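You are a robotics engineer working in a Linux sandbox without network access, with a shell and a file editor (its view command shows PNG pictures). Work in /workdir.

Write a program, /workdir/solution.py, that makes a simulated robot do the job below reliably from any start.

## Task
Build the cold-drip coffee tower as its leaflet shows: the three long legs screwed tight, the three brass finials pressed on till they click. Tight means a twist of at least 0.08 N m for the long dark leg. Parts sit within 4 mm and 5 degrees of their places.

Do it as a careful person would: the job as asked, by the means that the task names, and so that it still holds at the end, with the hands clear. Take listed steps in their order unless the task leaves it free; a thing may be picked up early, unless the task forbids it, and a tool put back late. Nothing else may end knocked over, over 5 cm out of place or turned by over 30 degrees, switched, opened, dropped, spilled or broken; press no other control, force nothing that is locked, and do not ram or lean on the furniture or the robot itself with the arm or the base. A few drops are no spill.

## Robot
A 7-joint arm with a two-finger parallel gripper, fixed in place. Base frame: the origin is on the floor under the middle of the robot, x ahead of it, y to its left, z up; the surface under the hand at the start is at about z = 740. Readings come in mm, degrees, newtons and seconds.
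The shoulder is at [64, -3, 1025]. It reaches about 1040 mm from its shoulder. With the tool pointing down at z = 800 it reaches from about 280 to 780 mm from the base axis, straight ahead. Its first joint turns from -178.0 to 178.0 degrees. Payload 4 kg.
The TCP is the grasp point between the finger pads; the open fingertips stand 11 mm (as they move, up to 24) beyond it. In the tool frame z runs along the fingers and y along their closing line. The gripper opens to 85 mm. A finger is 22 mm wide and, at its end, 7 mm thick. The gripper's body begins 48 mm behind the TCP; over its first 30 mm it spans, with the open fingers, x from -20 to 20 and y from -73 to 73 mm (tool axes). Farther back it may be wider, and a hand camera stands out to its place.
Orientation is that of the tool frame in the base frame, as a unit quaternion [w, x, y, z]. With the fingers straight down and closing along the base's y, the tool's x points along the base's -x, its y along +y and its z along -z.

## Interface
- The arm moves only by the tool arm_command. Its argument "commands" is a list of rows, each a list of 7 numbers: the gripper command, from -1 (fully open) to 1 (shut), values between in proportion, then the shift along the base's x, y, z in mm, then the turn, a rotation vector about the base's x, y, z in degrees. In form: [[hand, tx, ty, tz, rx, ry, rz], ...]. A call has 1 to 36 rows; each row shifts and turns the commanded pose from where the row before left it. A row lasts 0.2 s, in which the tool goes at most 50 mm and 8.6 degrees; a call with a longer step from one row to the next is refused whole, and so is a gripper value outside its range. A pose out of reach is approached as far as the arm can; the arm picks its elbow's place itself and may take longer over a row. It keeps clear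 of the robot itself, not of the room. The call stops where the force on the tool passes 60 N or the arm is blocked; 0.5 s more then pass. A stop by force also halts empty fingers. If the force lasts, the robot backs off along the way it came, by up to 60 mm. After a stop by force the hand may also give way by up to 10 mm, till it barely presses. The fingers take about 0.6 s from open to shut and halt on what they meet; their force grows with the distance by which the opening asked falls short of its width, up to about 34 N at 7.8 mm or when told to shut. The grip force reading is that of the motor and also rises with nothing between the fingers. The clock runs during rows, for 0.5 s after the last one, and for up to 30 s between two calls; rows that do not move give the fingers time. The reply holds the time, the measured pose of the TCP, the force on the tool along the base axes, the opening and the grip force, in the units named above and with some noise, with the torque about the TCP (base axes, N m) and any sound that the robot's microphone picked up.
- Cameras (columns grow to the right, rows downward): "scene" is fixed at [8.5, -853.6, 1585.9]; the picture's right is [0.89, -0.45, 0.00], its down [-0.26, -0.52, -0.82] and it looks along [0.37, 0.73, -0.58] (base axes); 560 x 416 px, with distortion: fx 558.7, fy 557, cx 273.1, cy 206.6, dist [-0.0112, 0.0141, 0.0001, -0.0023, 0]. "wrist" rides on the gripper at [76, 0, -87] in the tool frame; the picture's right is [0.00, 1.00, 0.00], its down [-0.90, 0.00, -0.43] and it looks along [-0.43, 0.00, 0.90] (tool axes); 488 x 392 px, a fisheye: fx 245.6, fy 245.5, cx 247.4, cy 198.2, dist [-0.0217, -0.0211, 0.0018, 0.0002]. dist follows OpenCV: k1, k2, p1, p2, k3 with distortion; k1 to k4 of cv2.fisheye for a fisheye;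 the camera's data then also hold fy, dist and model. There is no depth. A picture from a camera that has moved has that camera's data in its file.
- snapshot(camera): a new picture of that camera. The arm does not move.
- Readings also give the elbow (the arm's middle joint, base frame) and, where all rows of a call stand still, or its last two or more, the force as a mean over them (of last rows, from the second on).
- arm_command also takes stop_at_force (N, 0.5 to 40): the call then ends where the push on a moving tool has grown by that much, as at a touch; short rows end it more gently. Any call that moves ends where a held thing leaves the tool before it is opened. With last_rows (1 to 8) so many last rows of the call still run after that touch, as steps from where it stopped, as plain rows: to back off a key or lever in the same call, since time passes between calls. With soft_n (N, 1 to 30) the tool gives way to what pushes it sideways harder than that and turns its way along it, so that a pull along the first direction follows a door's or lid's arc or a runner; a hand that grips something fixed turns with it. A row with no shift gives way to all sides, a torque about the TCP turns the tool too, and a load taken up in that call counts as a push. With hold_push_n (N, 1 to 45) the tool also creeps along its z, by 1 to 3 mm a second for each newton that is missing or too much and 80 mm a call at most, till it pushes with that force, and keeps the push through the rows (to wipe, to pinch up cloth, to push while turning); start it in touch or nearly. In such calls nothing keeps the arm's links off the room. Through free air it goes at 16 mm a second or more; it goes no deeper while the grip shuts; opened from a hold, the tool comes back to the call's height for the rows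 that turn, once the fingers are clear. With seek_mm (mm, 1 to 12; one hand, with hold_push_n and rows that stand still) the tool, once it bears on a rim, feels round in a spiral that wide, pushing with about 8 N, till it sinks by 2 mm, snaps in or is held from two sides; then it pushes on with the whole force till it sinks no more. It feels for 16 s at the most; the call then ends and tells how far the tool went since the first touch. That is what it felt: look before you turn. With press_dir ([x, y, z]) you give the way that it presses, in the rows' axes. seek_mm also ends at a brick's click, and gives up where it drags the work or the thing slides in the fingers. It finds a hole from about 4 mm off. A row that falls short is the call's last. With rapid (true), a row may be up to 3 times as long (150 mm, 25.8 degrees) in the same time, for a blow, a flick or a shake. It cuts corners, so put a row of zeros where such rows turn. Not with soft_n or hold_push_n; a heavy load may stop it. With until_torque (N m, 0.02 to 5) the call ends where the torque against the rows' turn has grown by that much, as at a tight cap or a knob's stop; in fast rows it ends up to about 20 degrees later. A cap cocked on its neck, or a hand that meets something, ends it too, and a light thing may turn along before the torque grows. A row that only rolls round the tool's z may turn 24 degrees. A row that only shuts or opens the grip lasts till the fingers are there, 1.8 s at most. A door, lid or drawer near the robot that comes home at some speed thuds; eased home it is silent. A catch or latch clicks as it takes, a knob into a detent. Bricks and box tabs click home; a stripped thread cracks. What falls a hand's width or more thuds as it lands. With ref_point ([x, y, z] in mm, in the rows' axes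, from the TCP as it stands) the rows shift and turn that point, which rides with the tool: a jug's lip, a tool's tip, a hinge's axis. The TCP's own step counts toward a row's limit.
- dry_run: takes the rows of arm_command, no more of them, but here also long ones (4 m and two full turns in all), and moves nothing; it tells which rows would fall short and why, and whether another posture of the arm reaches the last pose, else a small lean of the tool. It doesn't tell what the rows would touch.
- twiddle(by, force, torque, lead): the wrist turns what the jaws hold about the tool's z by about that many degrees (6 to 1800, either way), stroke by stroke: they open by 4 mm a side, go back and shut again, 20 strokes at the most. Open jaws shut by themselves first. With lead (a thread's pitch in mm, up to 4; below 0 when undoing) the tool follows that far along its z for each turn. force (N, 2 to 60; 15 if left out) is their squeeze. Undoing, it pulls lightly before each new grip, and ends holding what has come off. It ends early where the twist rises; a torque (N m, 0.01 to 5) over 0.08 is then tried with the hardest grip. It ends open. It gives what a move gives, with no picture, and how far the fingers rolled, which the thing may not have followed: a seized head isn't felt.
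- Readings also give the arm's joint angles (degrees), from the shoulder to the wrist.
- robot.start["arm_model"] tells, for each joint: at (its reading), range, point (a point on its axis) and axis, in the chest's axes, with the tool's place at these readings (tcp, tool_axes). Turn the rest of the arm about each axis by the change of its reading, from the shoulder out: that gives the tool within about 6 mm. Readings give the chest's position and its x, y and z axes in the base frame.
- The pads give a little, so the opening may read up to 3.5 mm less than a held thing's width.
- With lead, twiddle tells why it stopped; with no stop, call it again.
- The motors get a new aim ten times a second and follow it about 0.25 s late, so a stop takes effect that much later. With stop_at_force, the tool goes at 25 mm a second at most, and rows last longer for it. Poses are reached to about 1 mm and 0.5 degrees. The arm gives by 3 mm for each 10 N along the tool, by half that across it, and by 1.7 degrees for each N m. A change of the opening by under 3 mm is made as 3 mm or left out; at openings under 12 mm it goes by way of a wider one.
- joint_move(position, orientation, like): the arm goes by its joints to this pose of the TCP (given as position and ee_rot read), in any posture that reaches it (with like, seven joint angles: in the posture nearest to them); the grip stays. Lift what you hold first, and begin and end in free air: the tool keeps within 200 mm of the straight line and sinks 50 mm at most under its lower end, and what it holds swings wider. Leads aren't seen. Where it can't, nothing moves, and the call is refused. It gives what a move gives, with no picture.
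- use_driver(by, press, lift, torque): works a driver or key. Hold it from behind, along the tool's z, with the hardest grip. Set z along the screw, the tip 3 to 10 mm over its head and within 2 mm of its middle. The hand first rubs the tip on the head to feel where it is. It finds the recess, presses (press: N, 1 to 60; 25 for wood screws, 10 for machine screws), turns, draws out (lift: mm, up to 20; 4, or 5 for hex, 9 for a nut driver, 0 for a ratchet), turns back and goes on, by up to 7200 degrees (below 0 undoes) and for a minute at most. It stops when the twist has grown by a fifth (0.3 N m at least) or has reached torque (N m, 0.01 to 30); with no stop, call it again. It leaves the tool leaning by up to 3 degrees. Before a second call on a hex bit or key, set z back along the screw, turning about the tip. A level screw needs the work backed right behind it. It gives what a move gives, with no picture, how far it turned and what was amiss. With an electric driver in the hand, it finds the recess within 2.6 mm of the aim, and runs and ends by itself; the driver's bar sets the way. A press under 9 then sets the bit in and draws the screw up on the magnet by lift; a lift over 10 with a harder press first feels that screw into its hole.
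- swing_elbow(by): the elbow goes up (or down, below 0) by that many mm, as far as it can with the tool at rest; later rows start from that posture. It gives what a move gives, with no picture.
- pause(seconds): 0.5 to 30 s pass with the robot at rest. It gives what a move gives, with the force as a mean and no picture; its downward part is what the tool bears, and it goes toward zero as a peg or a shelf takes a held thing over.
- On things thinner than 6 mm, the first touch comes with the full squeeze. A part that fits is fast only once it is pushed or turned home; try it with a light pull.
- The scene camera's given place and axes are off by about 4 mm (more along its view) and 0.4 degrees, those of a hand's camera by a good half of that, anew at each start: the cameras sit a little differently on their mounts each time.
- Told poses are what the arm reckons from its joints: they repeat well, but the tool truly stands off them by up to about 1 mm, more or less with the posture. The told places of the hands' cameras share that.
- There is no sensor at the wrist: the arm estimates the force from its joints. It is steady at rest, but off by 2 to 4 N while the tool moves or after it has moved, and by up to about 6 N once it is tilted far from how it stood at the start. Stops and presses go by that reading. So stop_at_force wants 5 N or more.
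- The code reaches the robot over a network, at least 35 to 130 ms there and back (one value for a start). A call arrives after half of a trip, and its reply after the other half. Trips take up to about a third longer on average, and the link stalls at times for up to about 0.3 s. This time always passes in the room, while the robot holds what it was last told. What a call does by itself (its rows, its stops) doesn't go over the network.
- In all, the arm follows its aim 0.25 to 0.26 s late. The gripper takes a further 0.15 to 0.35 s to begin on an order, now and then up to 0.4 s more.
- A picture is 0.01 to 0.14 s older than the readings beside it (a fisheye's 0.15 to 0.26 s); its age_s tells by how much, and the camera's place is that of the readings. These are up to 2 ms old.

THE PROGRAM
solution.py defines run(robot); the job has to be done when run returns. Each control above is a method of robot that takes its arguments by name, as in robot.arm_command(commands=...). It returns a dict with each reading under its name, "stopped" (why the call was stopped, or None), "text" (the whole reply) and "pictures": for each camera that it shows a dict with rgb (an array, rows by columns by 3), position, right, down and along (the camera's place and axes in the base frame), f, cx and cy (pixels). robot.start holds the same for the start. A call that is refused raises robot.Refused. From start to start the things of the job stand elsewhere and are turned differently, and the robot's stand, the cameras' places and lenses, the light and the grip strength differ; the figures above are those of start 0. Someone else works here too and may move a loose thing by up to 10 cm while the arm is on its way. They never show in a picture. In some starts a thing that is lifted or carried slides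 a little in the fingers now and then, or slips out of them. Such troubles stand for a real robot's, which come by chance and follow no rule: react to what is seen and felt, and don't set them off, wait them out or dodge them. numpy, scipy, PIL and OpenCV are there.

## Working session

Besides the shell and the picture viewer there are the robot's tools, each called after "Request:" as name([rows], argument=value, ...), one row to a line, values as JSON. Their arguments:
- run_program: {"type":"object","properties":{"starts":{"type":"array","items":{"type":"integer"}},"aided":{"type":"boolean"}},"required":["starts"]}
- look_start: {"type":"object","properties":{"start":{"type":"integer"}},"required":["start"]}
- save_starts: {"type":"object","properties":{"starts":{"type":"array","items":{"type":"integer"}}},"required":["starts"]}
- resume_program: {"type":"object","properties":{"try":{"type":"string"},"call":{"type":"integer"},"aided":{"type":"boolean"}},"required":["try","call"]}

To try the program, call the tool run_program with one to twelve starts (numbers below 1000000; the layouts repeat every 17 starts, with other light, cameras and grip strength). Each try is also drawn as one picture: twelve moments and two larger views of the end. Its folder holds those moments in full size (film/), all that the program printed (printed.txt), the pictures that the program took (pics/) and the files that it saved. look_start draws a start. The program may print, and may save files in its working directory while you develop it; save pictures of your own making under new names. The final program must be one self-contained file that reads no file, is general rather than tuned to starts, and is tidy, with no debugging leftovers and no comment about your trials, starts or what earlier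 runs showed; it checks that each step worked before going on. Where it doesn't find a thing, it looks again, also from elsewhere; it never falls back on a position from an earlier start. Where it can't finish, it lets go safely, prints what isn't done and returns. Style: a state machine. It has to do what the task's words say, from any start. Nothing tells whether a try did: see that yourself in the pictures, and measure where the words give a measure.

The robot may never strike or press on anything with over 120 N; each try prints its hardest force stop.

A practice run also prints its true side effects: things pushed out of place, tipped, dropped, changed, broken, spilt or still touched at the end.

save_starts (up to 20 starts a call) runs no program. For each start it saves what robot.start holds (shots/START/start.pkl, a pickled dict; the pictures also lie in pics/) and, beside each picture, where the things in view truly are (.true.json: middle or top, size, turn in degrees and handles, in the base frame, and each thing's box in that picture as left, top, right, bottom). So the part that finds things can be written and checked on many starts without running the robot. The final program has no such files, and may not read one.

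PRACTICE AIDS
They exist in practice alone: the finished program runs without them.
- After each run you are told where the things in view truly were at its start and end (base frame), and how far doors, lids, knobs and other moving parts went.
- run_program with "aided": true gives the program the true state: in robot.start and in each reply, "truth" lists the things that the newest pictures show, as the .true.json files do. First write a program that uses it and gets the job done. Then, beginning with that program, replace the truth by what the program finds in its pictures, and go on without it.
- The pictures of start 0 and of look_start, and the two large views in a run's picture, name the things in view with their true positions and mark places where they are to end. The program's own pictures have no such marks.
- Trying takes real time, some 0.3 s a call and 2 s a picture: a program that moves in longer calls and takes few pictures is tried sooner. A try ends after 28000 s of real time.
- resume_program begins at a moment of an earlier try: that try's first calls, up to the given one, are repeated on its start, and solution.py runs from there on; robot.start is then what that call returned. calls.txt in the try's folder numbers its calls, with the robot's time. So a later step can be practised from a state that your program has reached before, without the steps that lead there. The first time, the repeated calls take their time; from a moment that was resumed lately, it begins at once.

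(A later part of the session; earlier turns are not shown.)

```bash
cd /workdir; cat src/e_scene.py src/f_plan.py
```

```text
# ---------------------------------------------------------------- the tower, and what is where

@dataclass
class Step:
    """A part, its place in the base's frame, how deep it goes into its seat, and the step whose part seats it."""
    kind: Kind
    place: tuple
    entry: float
    host: int = None


STEPS = [
    *(Step(LEG, (*stud, 23), 12) for stud in STUDS),
    Step(BEAKER, (0, 0, 23), 8),
    Step(RED_LID, (0, 0, 92), 6, 3),
    Step(PLATE, (0, 0, 138), 26),
    Step(CYLINDER, (0, 0, 126), 20, 5),
    Step(FILTER, (0, 0, 130), 54, 6),
    *(Step(POST, (*stud, 146), 18, k) for k, stud in enumerate(STUDS)),
    Step(PLATE, (0, 0, 231), 19),
    *(Step(FINIAL, (*stud, 239.5), 11, 8 + k) for k, stud in enumerate(STUDS)),
    Step(TANK, (0, 0, 223), 16, 11),
    Step(BLUE_LID, (0, 0, 297), 6, 15),
    Step(VALVE, (0, 0, 224.5), 88, 16),
]


class Scene:
    """The base, the parts built onto it, those still loose, and the other things on the table."""

    def __init__(self):
        self.base, self.built, self.loose, self.others = None, [], [], []
        self.table, self.ghosts, self.barred = None, [], []

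    @property
    def tower(self):
        return [self.base, *self.built] if self.base else []

    @property
    def step(self):
        return STEPS[len(self.built)]

    @property
    def host(self):
        return None if self.step.host is None else self.built[self.step.host]

    def things(self, but=()):
        return [thing for thing in self.tower + self.loose + self.others if thing not in but]

    def seat(self):
        """Where the next part belongs."""
        pose = self.base.pose @ Pose(self.step.place)
        return Pose([*self.host.pose.p[:2], pose.p[2]], pose.R) if self.host else pose

    def lacks(self, kind):
        """How many parts of that kind are neither built in nor known."""
        return sum(step.kind is kind for step in STEPS) - sum(thing.kind is kind for thing in self.things())

    def fit(self, views, group, spread, searches=(9, 5, 3, 2), pivot=None):
        """Fits the outlines of a group of things, with a wide search and with a narrow one, and keeps the better."""
        last = group[-1]
        spread = np.multiply(spread, (1, 1, 1, 1, 1, len(group) > 1 or last.kind.turns > 0 or 45 < last.pose.tilt < 135))
        return max((match(views, group, self.things(but=group), pivot or standing(*last.middle), spread, way)
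                    for way in (searches, (3, 2, 2))), key=lambda result: result.met)

    def refine(self, views, thing, spread=(8, 8, 0, 0, 0, 4), searches=(9, 5, 3, 2), share=0.5):
        """Moves a thing to where the views show it; tells whether they show that share of its outline."""
        result = self.fit(views, [thing], spread, searches)
        if result.reaches(share):
            thing.pose = result.change @ thing.pose
        return result.reaches(share)

    def follow_tower(self, views, searches=(9, 5, 3, 2)):
        """Moves the tower to where the views show its upper parts; tells whether they do."""
        level = max(thing.pose.p[2] for thing in self.tower) - 100
        upper = [thing for thing in self.tower if thing.pose.p[2] + thing.kind.height > level]
        result = self.fit(views, upper, (8, 8, 0, 0, 0, 4), searches)
        if result.reaches():
            for thing in self.tower:
                thing.pose = result.change @ thing.pose
        return result.reaches()

    def find_tower(self, views):
        """Searches the views for the tower, by its top plate or else by its base."""
        top = [thing for thing in self.tower if thing.kind in (BASE, PLATE)][-1]
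        likeness, pose = Chart(views, top.pose.p, 260, 3.0).find(top.kind, z=top.pose.p[2])[0]
        if likeness < 0.3:
            return False
        change = pose @ top.pose.inverse()
        for thing in self.tower:
            thing.pose = change @ thing.pose
        return self.follow_tower(views, (14, 9, 5, 3, 2))

    def room(self, xy, but=()):
        """How far places on the table lie from all known things."""
        points = np.insert(xy, 2, TABLE, axis=-1)
        return np.min([solid.beside(frame.inverse()(points)) for thing in self.things(but)
                       for frame, solid in thing.obstacles()], axis=0)

    def vacant(self, xy, kind, holders):
        """Which places within reach are neither taken by a known thing nor have been searched in vain for that kind."""
        vacant = (self.room(xy, but=holders) > 4) & (np.linalg.norm(xy - SHOULDER[:2], axis=-1) < 830)
        for ghost in self.ghosts:
            vacant &= (ghost.kind is not kind) | (np.linalg.norm(xy - ghost.middle[:2], axis=-1) > 16)
        return vacant

    def nearest_views(self, views, thing):
        showing = [view for view in views if view.shows([thing.middle])[0]]
        return sorted(showing, key=lambda view: np.linalg.norm(view.camera.p - thing.middle))[:3]

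    def find_others(self, views):
        """Finds the rack, the stand and the leaflet, and notes where the table is bare."""
        self.table = Chart(views, self.base.pose.p, 600, 4.0)
        facing = self.base.pose.yaw + np.arange(-30, 31, 3)
        for kind, yaws in ((RACK, None), (STAND, None), (LEAFLET, facing)):
            likeness, pose = self.table.find(kind, yaws=yaws)[0]
            if likeness > 0.4:
                self.others = [thing for thing in self.others if thing.kind is not kind] + [Thing(kind, pose)]
                self.refine(self.nearest_views(views, self.others[-1]), self.others[-1], share=0.38)

    def drop_gone(self, views):
        """Forgets the loose things that the views show to be gone."""
        for thing in list(self.loose):
            result = self.fit(self.nearest_views(views, thing), [thing], (4, 4, 0, 0, 0, 2))
            if result.shown >= 25 and not result.reaches(0.38):
                self.loose.remove(thing)

    def find_missing(self, views):
        """Searches the views for the parts that are neither built in nor known."""
        views = [view.without(thing for thing in self.built if thing.kind in (PLATE, LEG, POST)) for view in views]
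        fine, coarse = (Chart(views, self.base.pose.p, 560, cell) for cell in (2.0, 4.0))
        for kind in (PLATE, LEG, POST, VALVE, RED_LID, BLUE_LID, CYLINDER, FILTER, BEAKER, TANK, FINIAL):
            wanted = self.lacks(kind)
            if wanted <= 0:
                continue
            chart = coarse if kind is PLATE else fine
            holders = [thing for thing in self.others if (kind, thing.kind) in ((LEG, RACK), (POST, RACK), (VALVE, STAND))]
            found = []
            for likeness, pose in chart.find(kind, wanted + 2, allowed=self.vacant(chart.xy, kind, holders)):
                thing = Thing(kind, pose)
                if likeness > 0.3 and self.refine(self.nearest_views(views, thing), thing, searches=(6, 4, 2), share=0.38):
                    found.append(thing)
            self.loose += found[:wanted]

    def boards(self):
        """The flat things that a part can fall onto, each with the height of its top."""
        return {thing: thing.pose.p[2] + thing.kind.solids[0].high for thing in self.things()
                if thing.kind in (BASE, RACK, PLATE) and thing.pose.tilt < 5}

    def identify(self, views, part):
        """Finds which way up a part is that may have fallen; tells how well the views agree with that, up to 1."""
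        kind, middle = part.kind, part.middle
        if not views:
            return 0.0
        chart = Chart(views, middle, kind.height / 2 + kind.reach + 50, 1.5)
        levels = {TABLE, kind.rests_at} | {top for board, top in self.boards().items() if board is not part
                                           and board.kind.solids[0].beside(board.pose.inverse()(middle)) < 25}
        vacant = self.vacant(chart.xy, None, [part, *self.boards()])
        vacant &= np.linalg.norm(chart.xy - middle[:2], axis=-1) < 50
        guesses = [chart.find_fallen(kind, [kind.resting(tilt, yaw, level) for yaw in sector], allowed=vacant)[0]
                   for tilt, level in product((0, *TILTS[kind]), levels) for sector in headings(kind, tilt, 5)]
        guesses.sort(key=lambda guess: -guess[0])
        results = []
        for likeness, pose in guesses[:24]:
            if likeness >= 0.6 * guesses[0][0]:
                part.pose = pose
                for weight, spread in ((1.0, (4, 4, 0, 0, 0, 8)), (0.85, (4, 4, 4, 5, 5, 8))):
                    result = self.fit(views, [part], spread)
                    part.pose = result.change @ part.pose
                    results.append((weight * np.sqrt(likeness) * result.met / (result.shown + 10), part.pose))
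        score, part.pose = max(results, key=lambda result: result[0])
        part.straighten()
        return score

    def find_fallen(self, views, kind):
        """Searches the views for a part that lies on its side or on top of something."""
        areas = [(self.base.pose.p, 560, (TABLE, TABLE + 15))]
        areas += [(board.pose.p, 120, (top,)) for board, top in self.boards().items() if top > TABLE + 40]
        guesses = []
        for centre, reach, levels in areas:
            chart = Chart(views, centre, reach, 3.0)
            poses = [kind.resting(tilt, yaw, level) for tilt, level in product((0, *TILTS[kind]), levels)
                     for yaw in headings(kind, tilt, 7.5).ravel()]
            holders = [board for board in self.boards() if board.kind is not kind]
            guesses += chart.find_fallen(kind, poses, 3, self.vacant(chart.xy, kind, holders))
        parts = [Thing(kind, pose) for likeness, pose in sorted(guesses, key=lambda guess: -guess[0])[:3] if likeness > 0.2]
        scores = [self.identify(self.nearest_views(views, part), part) for part in parts]
        if max(scores, default=0) > 0.25:
            self.loose.append(parts[np.argmax(scores)])

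    def free_spots(self, part):
        """Bare places on the table that are well within reach, the best first."""
        xy, reach = self.table.xy, part.kind.reach if part.upright else max(part.kind.reach, part.kind.height / 2)
        bare, wider = (cv2.blur(self.table.layer("table", TABLE)[0], (size, size)) for size in (int(reach / 2 + 15), 55))
        room, distance = self.room(xy, but=[part]) - reach, np.linalg.norm(xy - SHOULDER[:2], axis=-1)
        cost = (np.linalg.norm(xy - part.middle[:2], axis=-1) / 10 + np.maximum(80 - room, 0) + 60 * (1 - wider)
                + np.abs(distance - distance.clip(350 if part.upright else 540, 600)) + 1000 * ((bare < 0.9) | (room < 20)))
        for _ in range(6):
            if cost.min() < 1000:
                spot = xy[np.unravel_index(cost.argmin(), cost.shape)]
                cost = cost + 1000 * (np.linalg.norm(xy - spot, axis=-1) < 70)
                yield standing(*spot, TABLE)


def headings(kind, tilt, step):
    """The ways in which a thing at that tilt can be turned on the table, in sectors."""
    return np.arange(0, 360, step).reshape(8, -1) if kind.turns or tilt % 180 else np.zeros((1, 1))


# ---------------------------------------------------------------- choosing a grip

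ALL_ROUND = tuple(range(0, 360, 15))
LEANS = (0, 8, -8, 15, -15, 22, -22, 30, -30, 38, -38, 45, -45, 53, -53, 60)
HEADROOM, SLIDE, ASKEW = 35.0, 18.0, 13.0
TOPPLING = 72.0  # a lid let go at this tilt falls right side up


@dataclass
class Grip:
    """A way to hold a thing at some tilt: its point between the pads, and how far under that the fingertips go."""
    middle: tuple
    depth: float
    width: float
    play: float = 18.0
    yaws: tuple = ALL_ROUND
    cost: float = 0.0
    tilt: float = 0.0

    def tool(self, yaw, lean):
        """The tool's pose in the thing's frame, with the pads' lowest corner at that depth and their width centred."""
        axes, a, side = pointing_down(yaw, lean), np.radians(abs(lean)) + 1e-9, 1 if lean >= 0 else -1
        behind = self.depth * np.tan(a)
        ahead = min(self.depth / np.tan(a), 22 / np.cos(a) - behind)
        corner = -self.depth * UP - side * heading(yaw) * (ahead - behind) / 2
        return tipped(-self.tilt).moved(self.middle) @ Pose(corner - axes @ (-11 * side, 0, fingertips(self.width)), axes)


def along(heights, depth, width, play=18.0):
    return [Grip((0, 0, z), depth, width, play, cost=0.7 * k) for k, z in enumerate(heights)]


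GRIPS = {
    LEG: along([98], 19, 18, 20), POST: along([68], 19, 18, 20), BEAKER: along([64], 12, 57.5), TANK: along([69], 12, 60),
    CYLINDER: along([45], 15, 46), RED_LID: along([12], 4.5, 57.5), BLUE_LID: along([12], 4.5, 60),
    FILTER: along([63], 6, 13, 20), FINIAL: along([9], 6.4, 19, 16), VALVE: along([98], 7, 18, 20),
    PLATE: [Grip((0, y, 4), depth, 52, 14, (yaw,), cost) for y in (-48.2, 48.2) for yaw in (0, 180)
            for depth, cost in ((8, 0.0), (3, 4.0))] + [Grip((-35.6, 0, 5), 4.3, 28, 12, (yaw,), 3.0) for yaw in (90, 270)],
}
LYING_GRIPS = {
    LEG: along([80, 55, 100, 25], 7.5, 18, 14), POST: along([55, 70, 35, 18], 7.5, 18, 14), BEAKER: along([48, 30], 12, 57.5),
    TANK: along([52, 34], 12, 60), CYLINDER: along([46], 10, 46), FILTER: along([63], 5, 13, 14),
    FINIAL: along([12], 7.5, 18.5, 14), VALVE: along([96], 7.5, 18, 14),
}
INVERTED_GRIPS = {
    BEAKER: along([20], 12, 57.5), TANK: along([26], 12, 60), CYLINDER: along([9], 8, 46), FINIAL: along([7], 7, 18.5, 14),
    RED_LID: along([10.5], 3.5, 57.5), BLUE_LID: along([10.5], 3.5, 60),
}


def grips_for(part):
    tilt = part.pose.tilt
    if part.upright:
        return GRIPS[part.kind]
    table, yaws = (LYING_GRIPS, (0,)) if tilt < 135 else (INVERTED_GRIPS, ALL_ROUND)
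    sides = (0, 180, 90, 270) if part.kind is FINIAL and tilt < 135 else (0, 180)
    return [replace(grip, tilt=tilt, yaws=np.add(yaws, side)) for grip in table.get(part.kind, ()) for side in sides]


@dataclass
class Plan:
    """The grip, the tool's pose in the part's frame, and the part's pose in the frame of the place that it goes to."""
    grip: Grip
    tool: Pose
    rest: Pose


def clutter(scene, part, grip, tool):
    """A cost for a way down that was barred before, or where the table beside a plate was not seen to be bare."""
    if any(np.linalg.norm(tool.p - other.p) < 30 and np.linalg.norm(turn_vector(tool.R @ other.R.T)) < 25 for other in scene.barred):
        return 100.0
    if part.kind is not PLATE:
        return 0.0
    outward = unit(part.pose.R @ np.multiply(grip.middle, (1, 1, 0)))
    spot = tool((0, 0, fingertips(grip.width))) + outward * (grip.width / 2 + grip.play / 2 + 6)
    near = np.linalg.norm(scene.table.xy - spot[:2], axis=-1) < 8
    return 6.0 * (scene.table.layer("table", TABLE + 4)[0][near].sum() < 0.25 * near.sum())


def hover(part, grip):
    """The way from the grip up to where the fingers are over the part."""
    return (part.skin[:, 2].max() - part.pose(grip.middle)[2] + grip.depth + 15) * UP


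def laden(part, hold, opening):
    """Points on the hand and on the part in it, also where the part would be after sliding in the fingers."""
    skin = skin_of(part.kind.solids)
    return np.vstack([skin_of(hand_solids(opening)), hold(skin), hold(skin - SLIDE * UP)])


def pick_costs(part, grip, lean, things):
    tools = [grip.tool(yaw, lean) for yaw in grip.yaws]
    points = tools[0].inverse()(skin_of(part.kind.solids, 4.0))
    if not part.upright and any(solid.hides(points).any() for solid in hand_solids(grip.width + 3)):
        return np.full(len(tools), 100.0)
    return pose_costs([part.pose @ tool for tool in tools], skin_of(hand_solids(grip.width + grip.play)), things,
                      hover(part, grip)[2] + 5)


def boxed_in(scene, part):
    """Whether the tower, as it will stand when the part's turn comes, keeps the hand off the part."""
    before = STEPS[:max(k for k, step in enumerate(STEPS) if step.kind is part.kind)]
    tower = [scene.base] + [Thing(step.kind, scene.base.pose @ Pose(step.place)) for step in before]
    return not any(pick_costs(part, grip, lean, tower + scene.others).min() < 9 for lean in LEANS[:9] for grip in grips_for(part))


def make_plan(scene, part, place, rests, entry=0.0):
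    """The best way to take a part to a place, in one of the poses `rests`; None if there is none."""
    everything = scene.things(but=[part])
    things = [thing for thing in everything if not (entry and thing is scene.host and thing.kind in (BEAKER, TANK))]
    nearby = [thing for thing in things if np.linalg.norm((thing.middle - part.middle)[:2]) < 180]
    options = []
    for lean, grip in product(LEANS, grips_for(part)):
        if options and min(option[0] for option in options) < abs(lean) / 8:
            break
        tools = [grip.tool(yaw, lean) for yaw in grip.yaws]
        ends = [rest @ tools[0] for rest in rests]
        slant = max(abs(lean), 180 - ends[0].tilt)
        if slant > 63:
            continue
        picks = pick_costs(part, grip, lean, things if np.linalg.norm(part.pose.p - place.p) < 10 else everything)
        if picks.min() >= 100:
            continue
        places = pose_costs([place @ end for end in ends], skin_of(hand_solids(grip.width + 10)), things,
                            HEADROOM + max(entry, part.kind.height - grip.middle[2]))
        for tool, pick in zip(tools, picks):
            cost = pick + places.min() + grip.cost + slant / 8 + clutter(scene, part, grip, part.pose @ tool)
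            if cost < 100:
                cost += 3 * blocked(part.middle[None], (part.pose @ tool)(CAMERA) + hover(part, grip), nearby)[0]
                options.append((cost, Plan(grip, tool, ends[places.argmin()] @ tool.inverse())))
    for _, plan in sorted(options, key=lambda option: option[0])[:12]:
        above = (place @ plan.rest @ plan.tool).moved((entry + HEADROOM) * UP)
        if route(part.pose @ plan.tool, above, laden(part, plan.tool.inverse(), plan.grip.width), everything, CARRYING):
            return plan
    return None


def plan_to_seat(scene, part):
    """A part that is picked up lying is held askew, and so let go a little over its seat."""
    rests = [standing(0, 0, 0, spin) for spin in ((0,) if part.kind.turns else ALL_ROUND)]
    return make_plan(scene, part, scene.seat().moved(0 if part.upright else ASKEW * UP), rests, scene.step.entry)


def can_be_stood_up(part, things):
    """Whether the hand can come at a lying part from its top end, with the camera uppermost."""
    return pick_costs(part, replace(grips_for(part)[0], yaws=(180,)), 45, things).min() < 4


def plan_to_table(scene, part):
    """A free spot and a plan that put the part down upright, or else lying so that it can be stood up next."""
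    kind = part.kind
    tilts = [0] if part.pose.tilt < 135 and kind is not VALVE else []
    if not part.upright:
        tilts.append(TILTS[kind][0] if kind in LYING_GRIPS else TOPPLING)
    for tilt, spot in product(tilts, list(scene.free_spots(part))):
        rests = [kind.resting(tilt, yaw) for yaw in ALL_ROUND]
        if tilt in TILTS[kind]:
            rests = [rest for rest in rests if can_be_stood_up(Thing(kind, spot @ rest), scene.things(but=[part]))]
        elif boxed_in(scene, Thing(kind, spot)):
            continue
        plan = make_plan(scene, part, spot.moved((8 if tilt else 4) * UP), rests) if rests else None
        if plan:
            return spot, plan
    raise Trouble(f"the hand cannot get at the {kind.name}")
```

```bash
cd /workdir; cat src/g_job.py
```

```text
# ---------------------------------------------------------------- the job

SWEEP = [(330, a) for a in (-65, -35, -5, 25, 55)] + [(560, a) for a in (55, 31, 7, -17, -41, -65)]
THREAD = 4.0
PECKS = [np.zeros(3), *(1.3 * heading(np.arange(0, 360, 60))), *(2.6 * heading(np.arange(30, 360, 60)))]
PATIENCE = 12


def aloft(distance, azimuth):
    """A pose high over the table."""
    return Pose(SHOULDER + heading(azimuth) * distance, pointing_down(azimuth, 10)).at_height(1130)


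class Job:
    """The state machine: each state is a method that returns the next one."""

    def __init__(self, robot):
        self.robot, self.arm, self.scene = robot, Arm(robot), Scene()
        self.table_colour, self.mount_error = np.array([140.0, 170.0, 155.0]), None
        self.views, self.checked, self.upset = [], [], set()
        self.part = self.plan = self.shelf = None
        self.hold = self.held_width = None
        self.felt_home = False
        self.troubles = self.attempts = 0

    def run(self):
        state = self.survey
        while state:
            try:
                state = state()
            except (Trouble, self.robot.Refused) as trouble:
                print(f"trouble with part {len(self.scene.built) + 1}: {trouble}")
                self.troubles += 1
                state = self.recover if self.troubles <= PATIENCE else self.give_up

    # ---- moving and looking

    def in_the_way(self):
        return self.scene.things(but=[self.part] if self.hold else [])

    def body(self):
        opening = max(self.arm.opening, 8)
        return laden(self.part, self.hold, opening) if self.hold else skin_of(hand_solids(opening))

    def travel(self, goal):
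        poses = route(self.arm.pose, goal, self.body(), self.in_the_way(), CARRYING if self.hold else EMPTY_HANDED)
        if poses is None:
            raise Trouble("there is no free way for the hand")
        self.arm.follow(poses)

    def picture(self):
        self.arm.rest()
        view = View(self.robot.snapshot(camera="wrist")["pictures"]["wrist"], self.table_colour)
        self.table_colour = view.table_colour
        if self.mount_error is not None:
            view.mount(self.mount_error)
        view.hide(self.arm.pose, hand_solids(self.arm.opening))
        return view

    def look_at(self, point, distance, turned=0.0, through=(), leaning=0.0):
        """A picture of a point from about that distance, with the hand turned about so far off its azimuth."""
        sight = np.array([-np.sin(np.radians(20)), 0, np.cos(np.radians(20))])
        poses, costs = [], []
        for farther, roll, lean in product((0, 60, 130, 220), range(-150, 151, 15), (0, 12, 25, 40, 55, -15)):
            axes = pointing_down(bearing(point - SHOULDER) + roll, lean)
            poses.append(Pose(point - axes @ (sight * (distance + farther) + CAMERA), axes))
            costs.append(farther / 40 + abs(roll - turned) / 15 + abs(lean - leaning) / 12)
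        body, things = self.body(), self.in_the_way()
        around = point + 14 * heading(np.arange(0, 360, 60))
        for hidden, k in product((0, 3, 6), np.argsort(costs)):
            pose = poses[k]
            if (slack(pose.p, pose.R) > 6 and blocked(around, pose(CAMERA), self.scene.things(through)).sum() <= hidden
                    and pose_costs([pose], body, things)[0] < 4 and route(self.arm.pose, pose, body, things, EMPTY_HANDED)):
                self.travel(pose)
                return self.picture()
        raise Trouble("there is no place to look from")

    def take_stock(self):
        """Brings what is known of the table up to date with the latest views."""
        self.scene.drop_gone(self.views)
        self.scene.find_missing(self.views)
        for kind in self.upset:
            if self.scene.lacks(kind):
                self.scene.find_fallen(self.views, kind)

    # ---- the part in the hand

    def goal(self):
        """The pose that the part is being taken to."""
        return (self.shelf or self.scene.seat()) @ self.plan.rest

    def entry(self):
        return 0.0 if self.shelf else self.scene.step.entry

    def tool_at_goal(self, above):
        return (self.goal() @ self.hold.inverse()).moved(above * UP)

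    def height_over_goal(self):
        return self.arm.pose(self.hold.p)[2] - self.goal().p[2]

    def start_of_seat(self):
        """How far over its seat the part comes to rest by itself."""
        return THREAD if self.scene.step.kind is LEG else 0.0

    def in_seat(self):
        return self.part.kind is self.scene.step.kind and np.linalg.norm(self.part.pose.p - self.scene.seat().p) < 10

    def holds(self):
        return bool(self.hold) and abs(self.arm.opening - self.held_width) < 1.8

    def confirm_hold(self):
        if not self.holds():
            raise Trouble(f"the {self.part.kind.name} has slipped out of the fingers")
        self.part.pose = self.arm.pose @ self.hold

    def fit_hold(self, view, spread, searches):
        """Fits the held part's outline; `spread` is across the pads, toward them and up."""
        pivot = standing(*self.part.pose(self.plan.grip.middle), bearing(self.arm.pose.R[:, 1]) - 90)
        return self.scene.fit([view], [self.part], spread, searches, pivot)

    def inspect_hold(self):
        """Takes a picture of the part in the fingers, and follows it where it has plainly swung or slid sideways."""
        view, part = self.picture(), self.part
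        self.confirm_hold()
        straight, swung = (self.fit_hold(view, spread, (18, 12, 7, 4, 2, 2)) for spread in ((0, 0, 8, 0, 0, 0), (1, 0, 8, 0, 4, 1)))
        if swung.reaches(0.65) and swung.met > 1.3 * straight.met:
            middle = part.pose(self.plan.grip.middle)
            part.pose = (swung.change @ part.pose).moved((middle - swung.change(middle)) * UP)
            self.hold = self.arm.pose.inverse() @ part.pose
        return view.without([part, Thing(part.kind, part.pose.moved(-SLIDE * UP))])

    def lower(self, aside):
        """Takes the part that far to the side of its seat and lowers it till it touches; tells at what height."""
        near = self.entry() + 3
        self.arm.settle(self.tool_at_goal(max(self.height_over_goal(), near)).moved(aside), self.hold.p)
        if not self.arm.feel((near - self.height_over_goal()) * UP):
            self.arm.settle(self.tool_at_goal(near).moved(aside), self.hold.p)
            self.arm.feel(-(near + 6 - self.start_of_seat()) * UP)
        self.confirm_hold()
        return self.height_over_goal()

    def lift_off(self):
        """Lifts the part over the rim of its seat, even if it has slid far down in the fingers."""
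        self.arm.rise(self.entry() + 4 - np.clip(self.height_over_goal() - 30, 0, self.entry()), 4.0)

    def goes_home(self, aside):
        if self.lower(aside) > self.start_of_seat() + 2:
            self.arm.press(10)
            self.confirm_hold()
        if abs(self.height_over_goal() - self.start_of_seat()) <= (ASKEW if self.plan.grip.tilt else 2.5):
            return True
        self.arm.ease_off()
        self.lift_off()
        return False

    def clear_part(self):
        """Raises the fingers till they are over the part."""
        self.arm.rise(max(self.part.skin[:, 2].max() + 12 - self.arm.pose(self.body())[:, 2].min(), 10))

    # ---- states

    def survey(self):
        """Sweeps the camera over the table and finds the tower and the parts."""
        if self.scene.base:
            self.travel(aloft(330, bearing(self.arm.pose.p - SHOULDER)))
        self.arm.grip(WIDE_OPEN)
        self.arm.unfold(aloft(*SWEEP[0]).moved(20 * UP))
        self.views = []
        for place in SWEEP:
            self.arm.follow([aloft(*place)], 45)
            self.views.append(self.picture())
        if not self.scene.built:
            likeness, pose = Chart(self.views, (520, 0), 680, 4.0).find(BASE)[0]
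            if likeness < 0.4:
                raise Trouble("the base is not to be seen")
            self.scene.base = Thing(BASE, pose)
        elif not self.scene.follow_tower(self.views) and not self.scene.find_tower(self.views):
            raise Trouble("the tower is not to be seen")
        self.scene.find_others(self.views)
        if self.mount_error is None:
            return self.calibrate
        self.take_stock()
        return self.choose

    def calibrate(self):
        """Looks at the base from several sides, to learn how the camera sits on the hand."""
        scene = self.scene
        self.arm.raise_elbow()
        self.take_stock()
        views = [self.look_at(scene.base.pose((5, 0, 30)), distance, turned, [scene.base])
                 for distance, turned in ((300, -105), (210, -75), (190, -15), (290, 15), (210, 60), (250, 105))]
        result = match(views, [scene.base], scene.things(but=[scene.base]), scene.base.pose, (10, 10, 0, 0, 0, 5),
                       (14, 9, 5, 3, 2, 2), (3, 3, 3, 0.5, 0.5, 0.5))
        if not result.reaches(0.6):
            raise Trouble("the base is not where it was")
        scene.base.pose, self.mount_error = result.change @ scene.base.pose, result.mount
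        self.views += views
        for view in self.views:
            view.mount(self.mount_error)
        scene.loose = []
        scene.find_others(self.views)
        self.take_stock()
        return self.choose

    def choose(self):
        """Picks out the next part, or first one that the growing tower would box in."""
        scene = self.scene
        if len(scene.built) == len(STEPS):
            return self.finish
        kind = scene.step.kind
        for thing in scene.loose:
            if thing.kind is not kind and thing not in self.checked:
                self.checked.append(thing)
                if not thing.upright or boxed_in(scene, thing):
                    self.part = thing
                    return self.prepare
        candidates = [thing for thing in scene.loose if thing.kind is kind]
        if candidates:
            if self.part not in candidates:
                self.part = min(candidates, key=lambda thing: np.linalg.norm(thing.pose.p - scene.seat().p))
            return self.prepare
        if self.felt_home and self.troubles > 2:
            self.part = Thing(kind, scene.seat())
            scene.loose.append(self.part)
            return self.accept
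        self.part, scene.ghosts = None, []
        self.upset.add(kind)
        raise Trouble(f"no {kind.name} is to be seen")

    def examine(self):
        """Has a close look at the part; tells whether it is there."""
        scene, part = self.scene, self.part
        if part.kind in self.upset and not self.in_seat():
            views = [self.look_at(part.middle, 170 + part.kind.height / 2, turned, [part], -15) for turned in (-105, 0, 105)]
            return scene.identify(views, part) > 0.35
        return scene.refine([self.look_at(part.middle, 230 + part.kind.height / 2, through=[part])], part)

    def prepare(self):
        """Plans how to take the part to its seat, or else to a better place on the table."""
        scene, part = self.scene, self.part
        self.attempts += 1
        if self.attempts > PATIENCE + 4:
            return self.give_up
        self.arm.raise_elbow()
        self.arm.grip(WIDE_OPEN)
        if not self.examine():
            scene.loose.remove(part)
            scene.ghosts.append(part)
            raise Trouble(f"the {part.kind.name} is not where it was")
        self.shelf = self.plan = None
        if part.kind is scene.step.kind and (part.upright or part.kind is VALVE):
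            self.plan = plan_to_seat(scene, part)
        if self.plan is None:
            self.shelf, self.plan = plan_to_table(scene, part)
        return self.grasp

    def grasp(self):
        """Hovers over the part, looks closely, goes down and grips it."""
        part, grip = self.part, self.plan.grip
        rise = hover(part, grip)
        self.arm.grip(grip.width + grip.play)
        self.travel((part.pose @ self.plan.tool).moved(rise))
        result = self.scene.fit([self.picture()], [part], (4, 4, 0, 0, 0, 2), (8, 5, 3, 2))
        if result.reaches():
            part.pose = result.change @ part.pose
        elif result.shown >= 20:
            raise Trouble(f"the {part.kind.name} is not where it was")
        target = part.pose @ self.plan.tool
        self.arm.settle(target.moved(rise))
        if self.arm.feel(target.p - self.arm.pose.p, 9.0, 4.0):
            self.scene.barred.append(target)
            raise Trouble(f"the fingers met something on their way to the {part.kind.name}")
        self.arm.settle(target, (0, 0, fingertips(grip.width)))
        self.arm.grip(grip.width - 5)
        self.arm.rest(1)
        if abs(self.arm.opening - grip.width + 0.3) > 2.5:
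            raise Trouble(f"the fingers did not close on the {part.kind.name}")
        hold = self.arm.pose.inverse() @ part.pose
        self.hold, self.held_width = hold.moved((0, -hold(grip.middle)[1], 0)), self.arm.opening
        if part.kind in (LEG, FINIAL) and self.in_seat():
            return self.release
        self.felt_home = False
        self.confirm_hold()
        result = self.fit_hold(self.picture(), (1.5, 0.3, 0, 0, 0, 2), (6, 4, 2, 2))
        if result.reaches(0.65):
            self.hold = self.arm.pose.inverse() @ result.change @ part.pose
        return self.carry

    def carry(self):
        """Lifts the part, takes it over its seat and measures both."""
        self.arm.rise(20, 4.0)
        if self.part.kind is PLATE and not self.shelf:
            aside = -165 * unit(self.scene.base.pose.R @ np.multiply(self.plan.grip.middle, (1, 1, 0)))
            self.travel(self.tool_at_goal(self.entry() + 70).moved(aside))
            self.find_seat(self.inspect_hold())
        self.travel(self.tool_at_goal(self.entry() + HEADROOM))
        view = self.inspect_hold()
        if self.shelf:
            return self.put_down
        if self.part.kind is not PLATE:
            self.find_seat(view)
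        return self.seat

    def find_seat(self, view):
        if not self.scene.follow_tower([view]):
            raise Trouble("the tower is not where it was")

    def put_down(self):
        self.arm.settle(self.tool_at_goal(HEADROOM), self.hold.p)
        self.arm.feel(-(HEADROOM + 8) * UP)
        self.confirm_hold()
        return self.release

    def seat(self):
        """Lowers the part into its seat by feel."""
        self.arm.heard = ""
        return self.release if self.goes_home(PECKS[0]) else self.probe

    def probe(self):
        """Sets the part on the rim of its seat, to feel how far it has slid down in the fingers."""
        slide = self.lower(6.5 * self.arm.pose.R[:, 1] * (1, 1, 0)) - self.entry()
        self.arm.ease_off()
        if not -4 < slide < 32:
            raise Trouble("the seat is not to be felt where it should be")
        self.hold = self.hold.moved(-slide * UP @ self.arm.pose.R)
        self.arm.rise(3, 4.0)
        self.inspect_hold()
        return self.peck

    def peck(self):
        """Tries the seat again, and then a little to each side."""
        if any(self.goes_home(aside) for aside in PECKS):
            return self.release
        raise Trouble(f"the {self.part.kind.name} does not go into its seat")

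    def release(self):
        part = self.part
        self.arm.ease_off()
        part.pose, self.hold = self.arm.pose @ self.hold, None
        self.arm.grip(self.plan.grip.width + 10)
        if self.shelf:
            self.clear_part()
            part.pose = self.goal()
            return self.search if self.troubles > 1 else self.choose
        self.felt_home = part.kind not in (LEG, FINIAL)
        return {LEG: self.screw, FINIAL: self.snap_on}.get(part.kind, self.check)

    def screw(self):
        """Turns the leg down its stud till the twist rises, then nips it up till it slips in the hardest grip."""
        seat, grip = self.scene.seat(), GRIPS[LEG][0]
        start = Pose(seat.p) @ grip.tool(bearing(seat.p - SHOULDER) + 60, 0)
        turned = 0.0
        for _ in range(6):
            above = start.moved(max(THREAD - turned / 360, 0) * UP)
            self.arm.follow([above])
            self.arm.settle(above)
            rolled, tight = self.arm.twiddle(520, 0.14)
            turned += rolled
            if self.arm.opening < 10:
                raise Trouble("the leg is not between the fingers")
            if tight and (turned > 1300 or rolled < 20):
                break
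        else:
            raise Trouble("the leg does not come tight")
        self.arm.grip(0)
        self.arm.send([(0, 0, 0, 0, 0, -4)] * 6 + [np.zeros(6)] * 2)
        self.arm.grip(grip.width + 10)
        self.part.pose, self.felt_home = seat, True
        return self.check

    def snap_on(self):
        """Presses the finial with the shut fingertips, harder and harder, till it clicks."""
        self.clear_part()
        self.arm.grip(0)
        top = self.scene.seat()((0, 0, FINIAL.height + 7))
        leans = [(yaw, lean) for lean in (0, 6, -6, 12, -12) for yaw in range(0, 360, 15)]
        poses = [Pose(top, pointing_down(*way)) @ Pose((0, 0, -fingertips(0))) for way in leans]
        costs = pose_costs(poses, self.body(), self.scene.things(but=[self.part]), 10)
        above = poses[np.argmin(costs + [abs(lean) / 3 + abs(wrap(yaw - self.arm.pose.yaw)) / 90 for yaw, lean in leans])]
        self.travel(above.moved(10 * UP))
        self.arm.settle(above, (0, 0, fingertips(0)))
        self.arm.feel(-12 * UP)
        for _ in range(32):
            if "snap" in self.arm.heard or self.arm.force[2] > 53:
                break
            self.arm.send([(0, 0, -2, 0, 0, 0), np.zeros(6)])
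        self.arm.send([(0, 0, 10, 0, 0, 0)] * 4)
        if "snap" not in self.arm.heard:
            raise Trouble("the finial has not clicked")
        self.felt_home = True
        return self.check

    def check(self):
        """Looks from two sides whether the part sits where it belongs."""
        scene, part = self.scene, self.part
        self.clear_part()
        self.arm.grip(WIDE_OPEN)
        views = [self.look_at(part.pose((0, 0, part.kind.height)), 180, turned, [part]) for turned in (-45, 45)]
        scene.follow_tower(views, (12, 7, 4, 2))
        seat = scene.seat()
        part.pose = seat
        if not scene.refine(views, part, (2, 2, 0.5, 2, 2, 2), (5, 3, 2, 2), share=0.38):
            raise Trouble(f"the {part.kind.name} is not to be seen in its place")
        off = np.linalg.norm((part.middle - seat((0, 0, part.kind.height / 2))) * (1, 1, 0.8))
        if off > 3.5 or part.pose.tilt > 4:
            raise Trouble(f"the {part.kind.name} sits {off:.0f} mm and {part.pose.tilt:.0f} degrees off its place")
        part.pose = standing(*part.middle[:2], seat.p[2], seat.yaw)
        return self.accept

    def accept(self):
        self.scene.loose.remove(self.part)
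        self.scene.built.append(self.part)
        self.scene.barred, self.part, self.felt_home = [], None, False
        self.troubles = self.attempts = 0
        return self.choose

    def recover(self):
        """Gets clear, then tries again with what is still in the hand, or looks for what is not."""
        scene, part = self.scene, self.part
        self.arm.rest()
        if self.holds():
            if self.troubles > 1 and part.kind is not VALVE and not self.shelf:
                self.shelf = next(scene.free_spots(part), None)
            self.arm.rise(self.entry() + 10)
            return self.carry
        if self.hold:
            part.pose, self.hold = self.arm.pose @ self.hold, None
            if not self.shelf and np.linalg.norm((part.pose.p - scene.seat().p)[:2]) < 10:
                part.pose = scene.seat().moved(self.start_of_seat() * UP)
            else:
                part.pose = standing(*part.middle[:2], TABLE)
                scene.loose.remove(part)
        if part:
            self.upset.add(part.kind)
        self.arm.grip(self.arm.opening + 8)
        self.arm.rise(50)
        return self.search if part else self.survey

    def search(self):
        """Looks round the place where the part was last seen, and over the whole table if it is not there."""
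        self.arm.grip(WIDE_OPEN)
        self.views = [self.look_at(self.part.middle, 330, turned, [self.part]) for turned in (-75, 0, 75)]
        self.take_stock()
        return self.survey if self.troubles > 1 or self.scene.lacks(self.part.kind) else self.choose

    def give_up(self):
        """Puts down what is in the hand, gets clear and tells what is missing."""
        with suppress(Trouble, self.robot.Refused, StopIteration):
            if self.holds():
                self.shelf = next(self.scene.free_spots(self.part))
                self.travel(self.tool_at_goal(HEADROOM))
        with suppress(Trouble, self.robot.Refused):
            if self.holds():
                self.arm.feel(-(self.arm.pose.p[2] - TABLE) * UP, pace=4.0)
            self.arm.grip(self.arm.opening + 12)
            self.arm.rise(100)
        print("not done:", ", ".join(step.kind.name for step in STEPS[len(self.scene.built):]))
        return None

    def finish(self):
        self.travel(aloft(330, bearing(self.arm.pose.p - SHOULDER)))
        print("the tower is built")
        return None


def run(robot):
    Job(robot).run()
```

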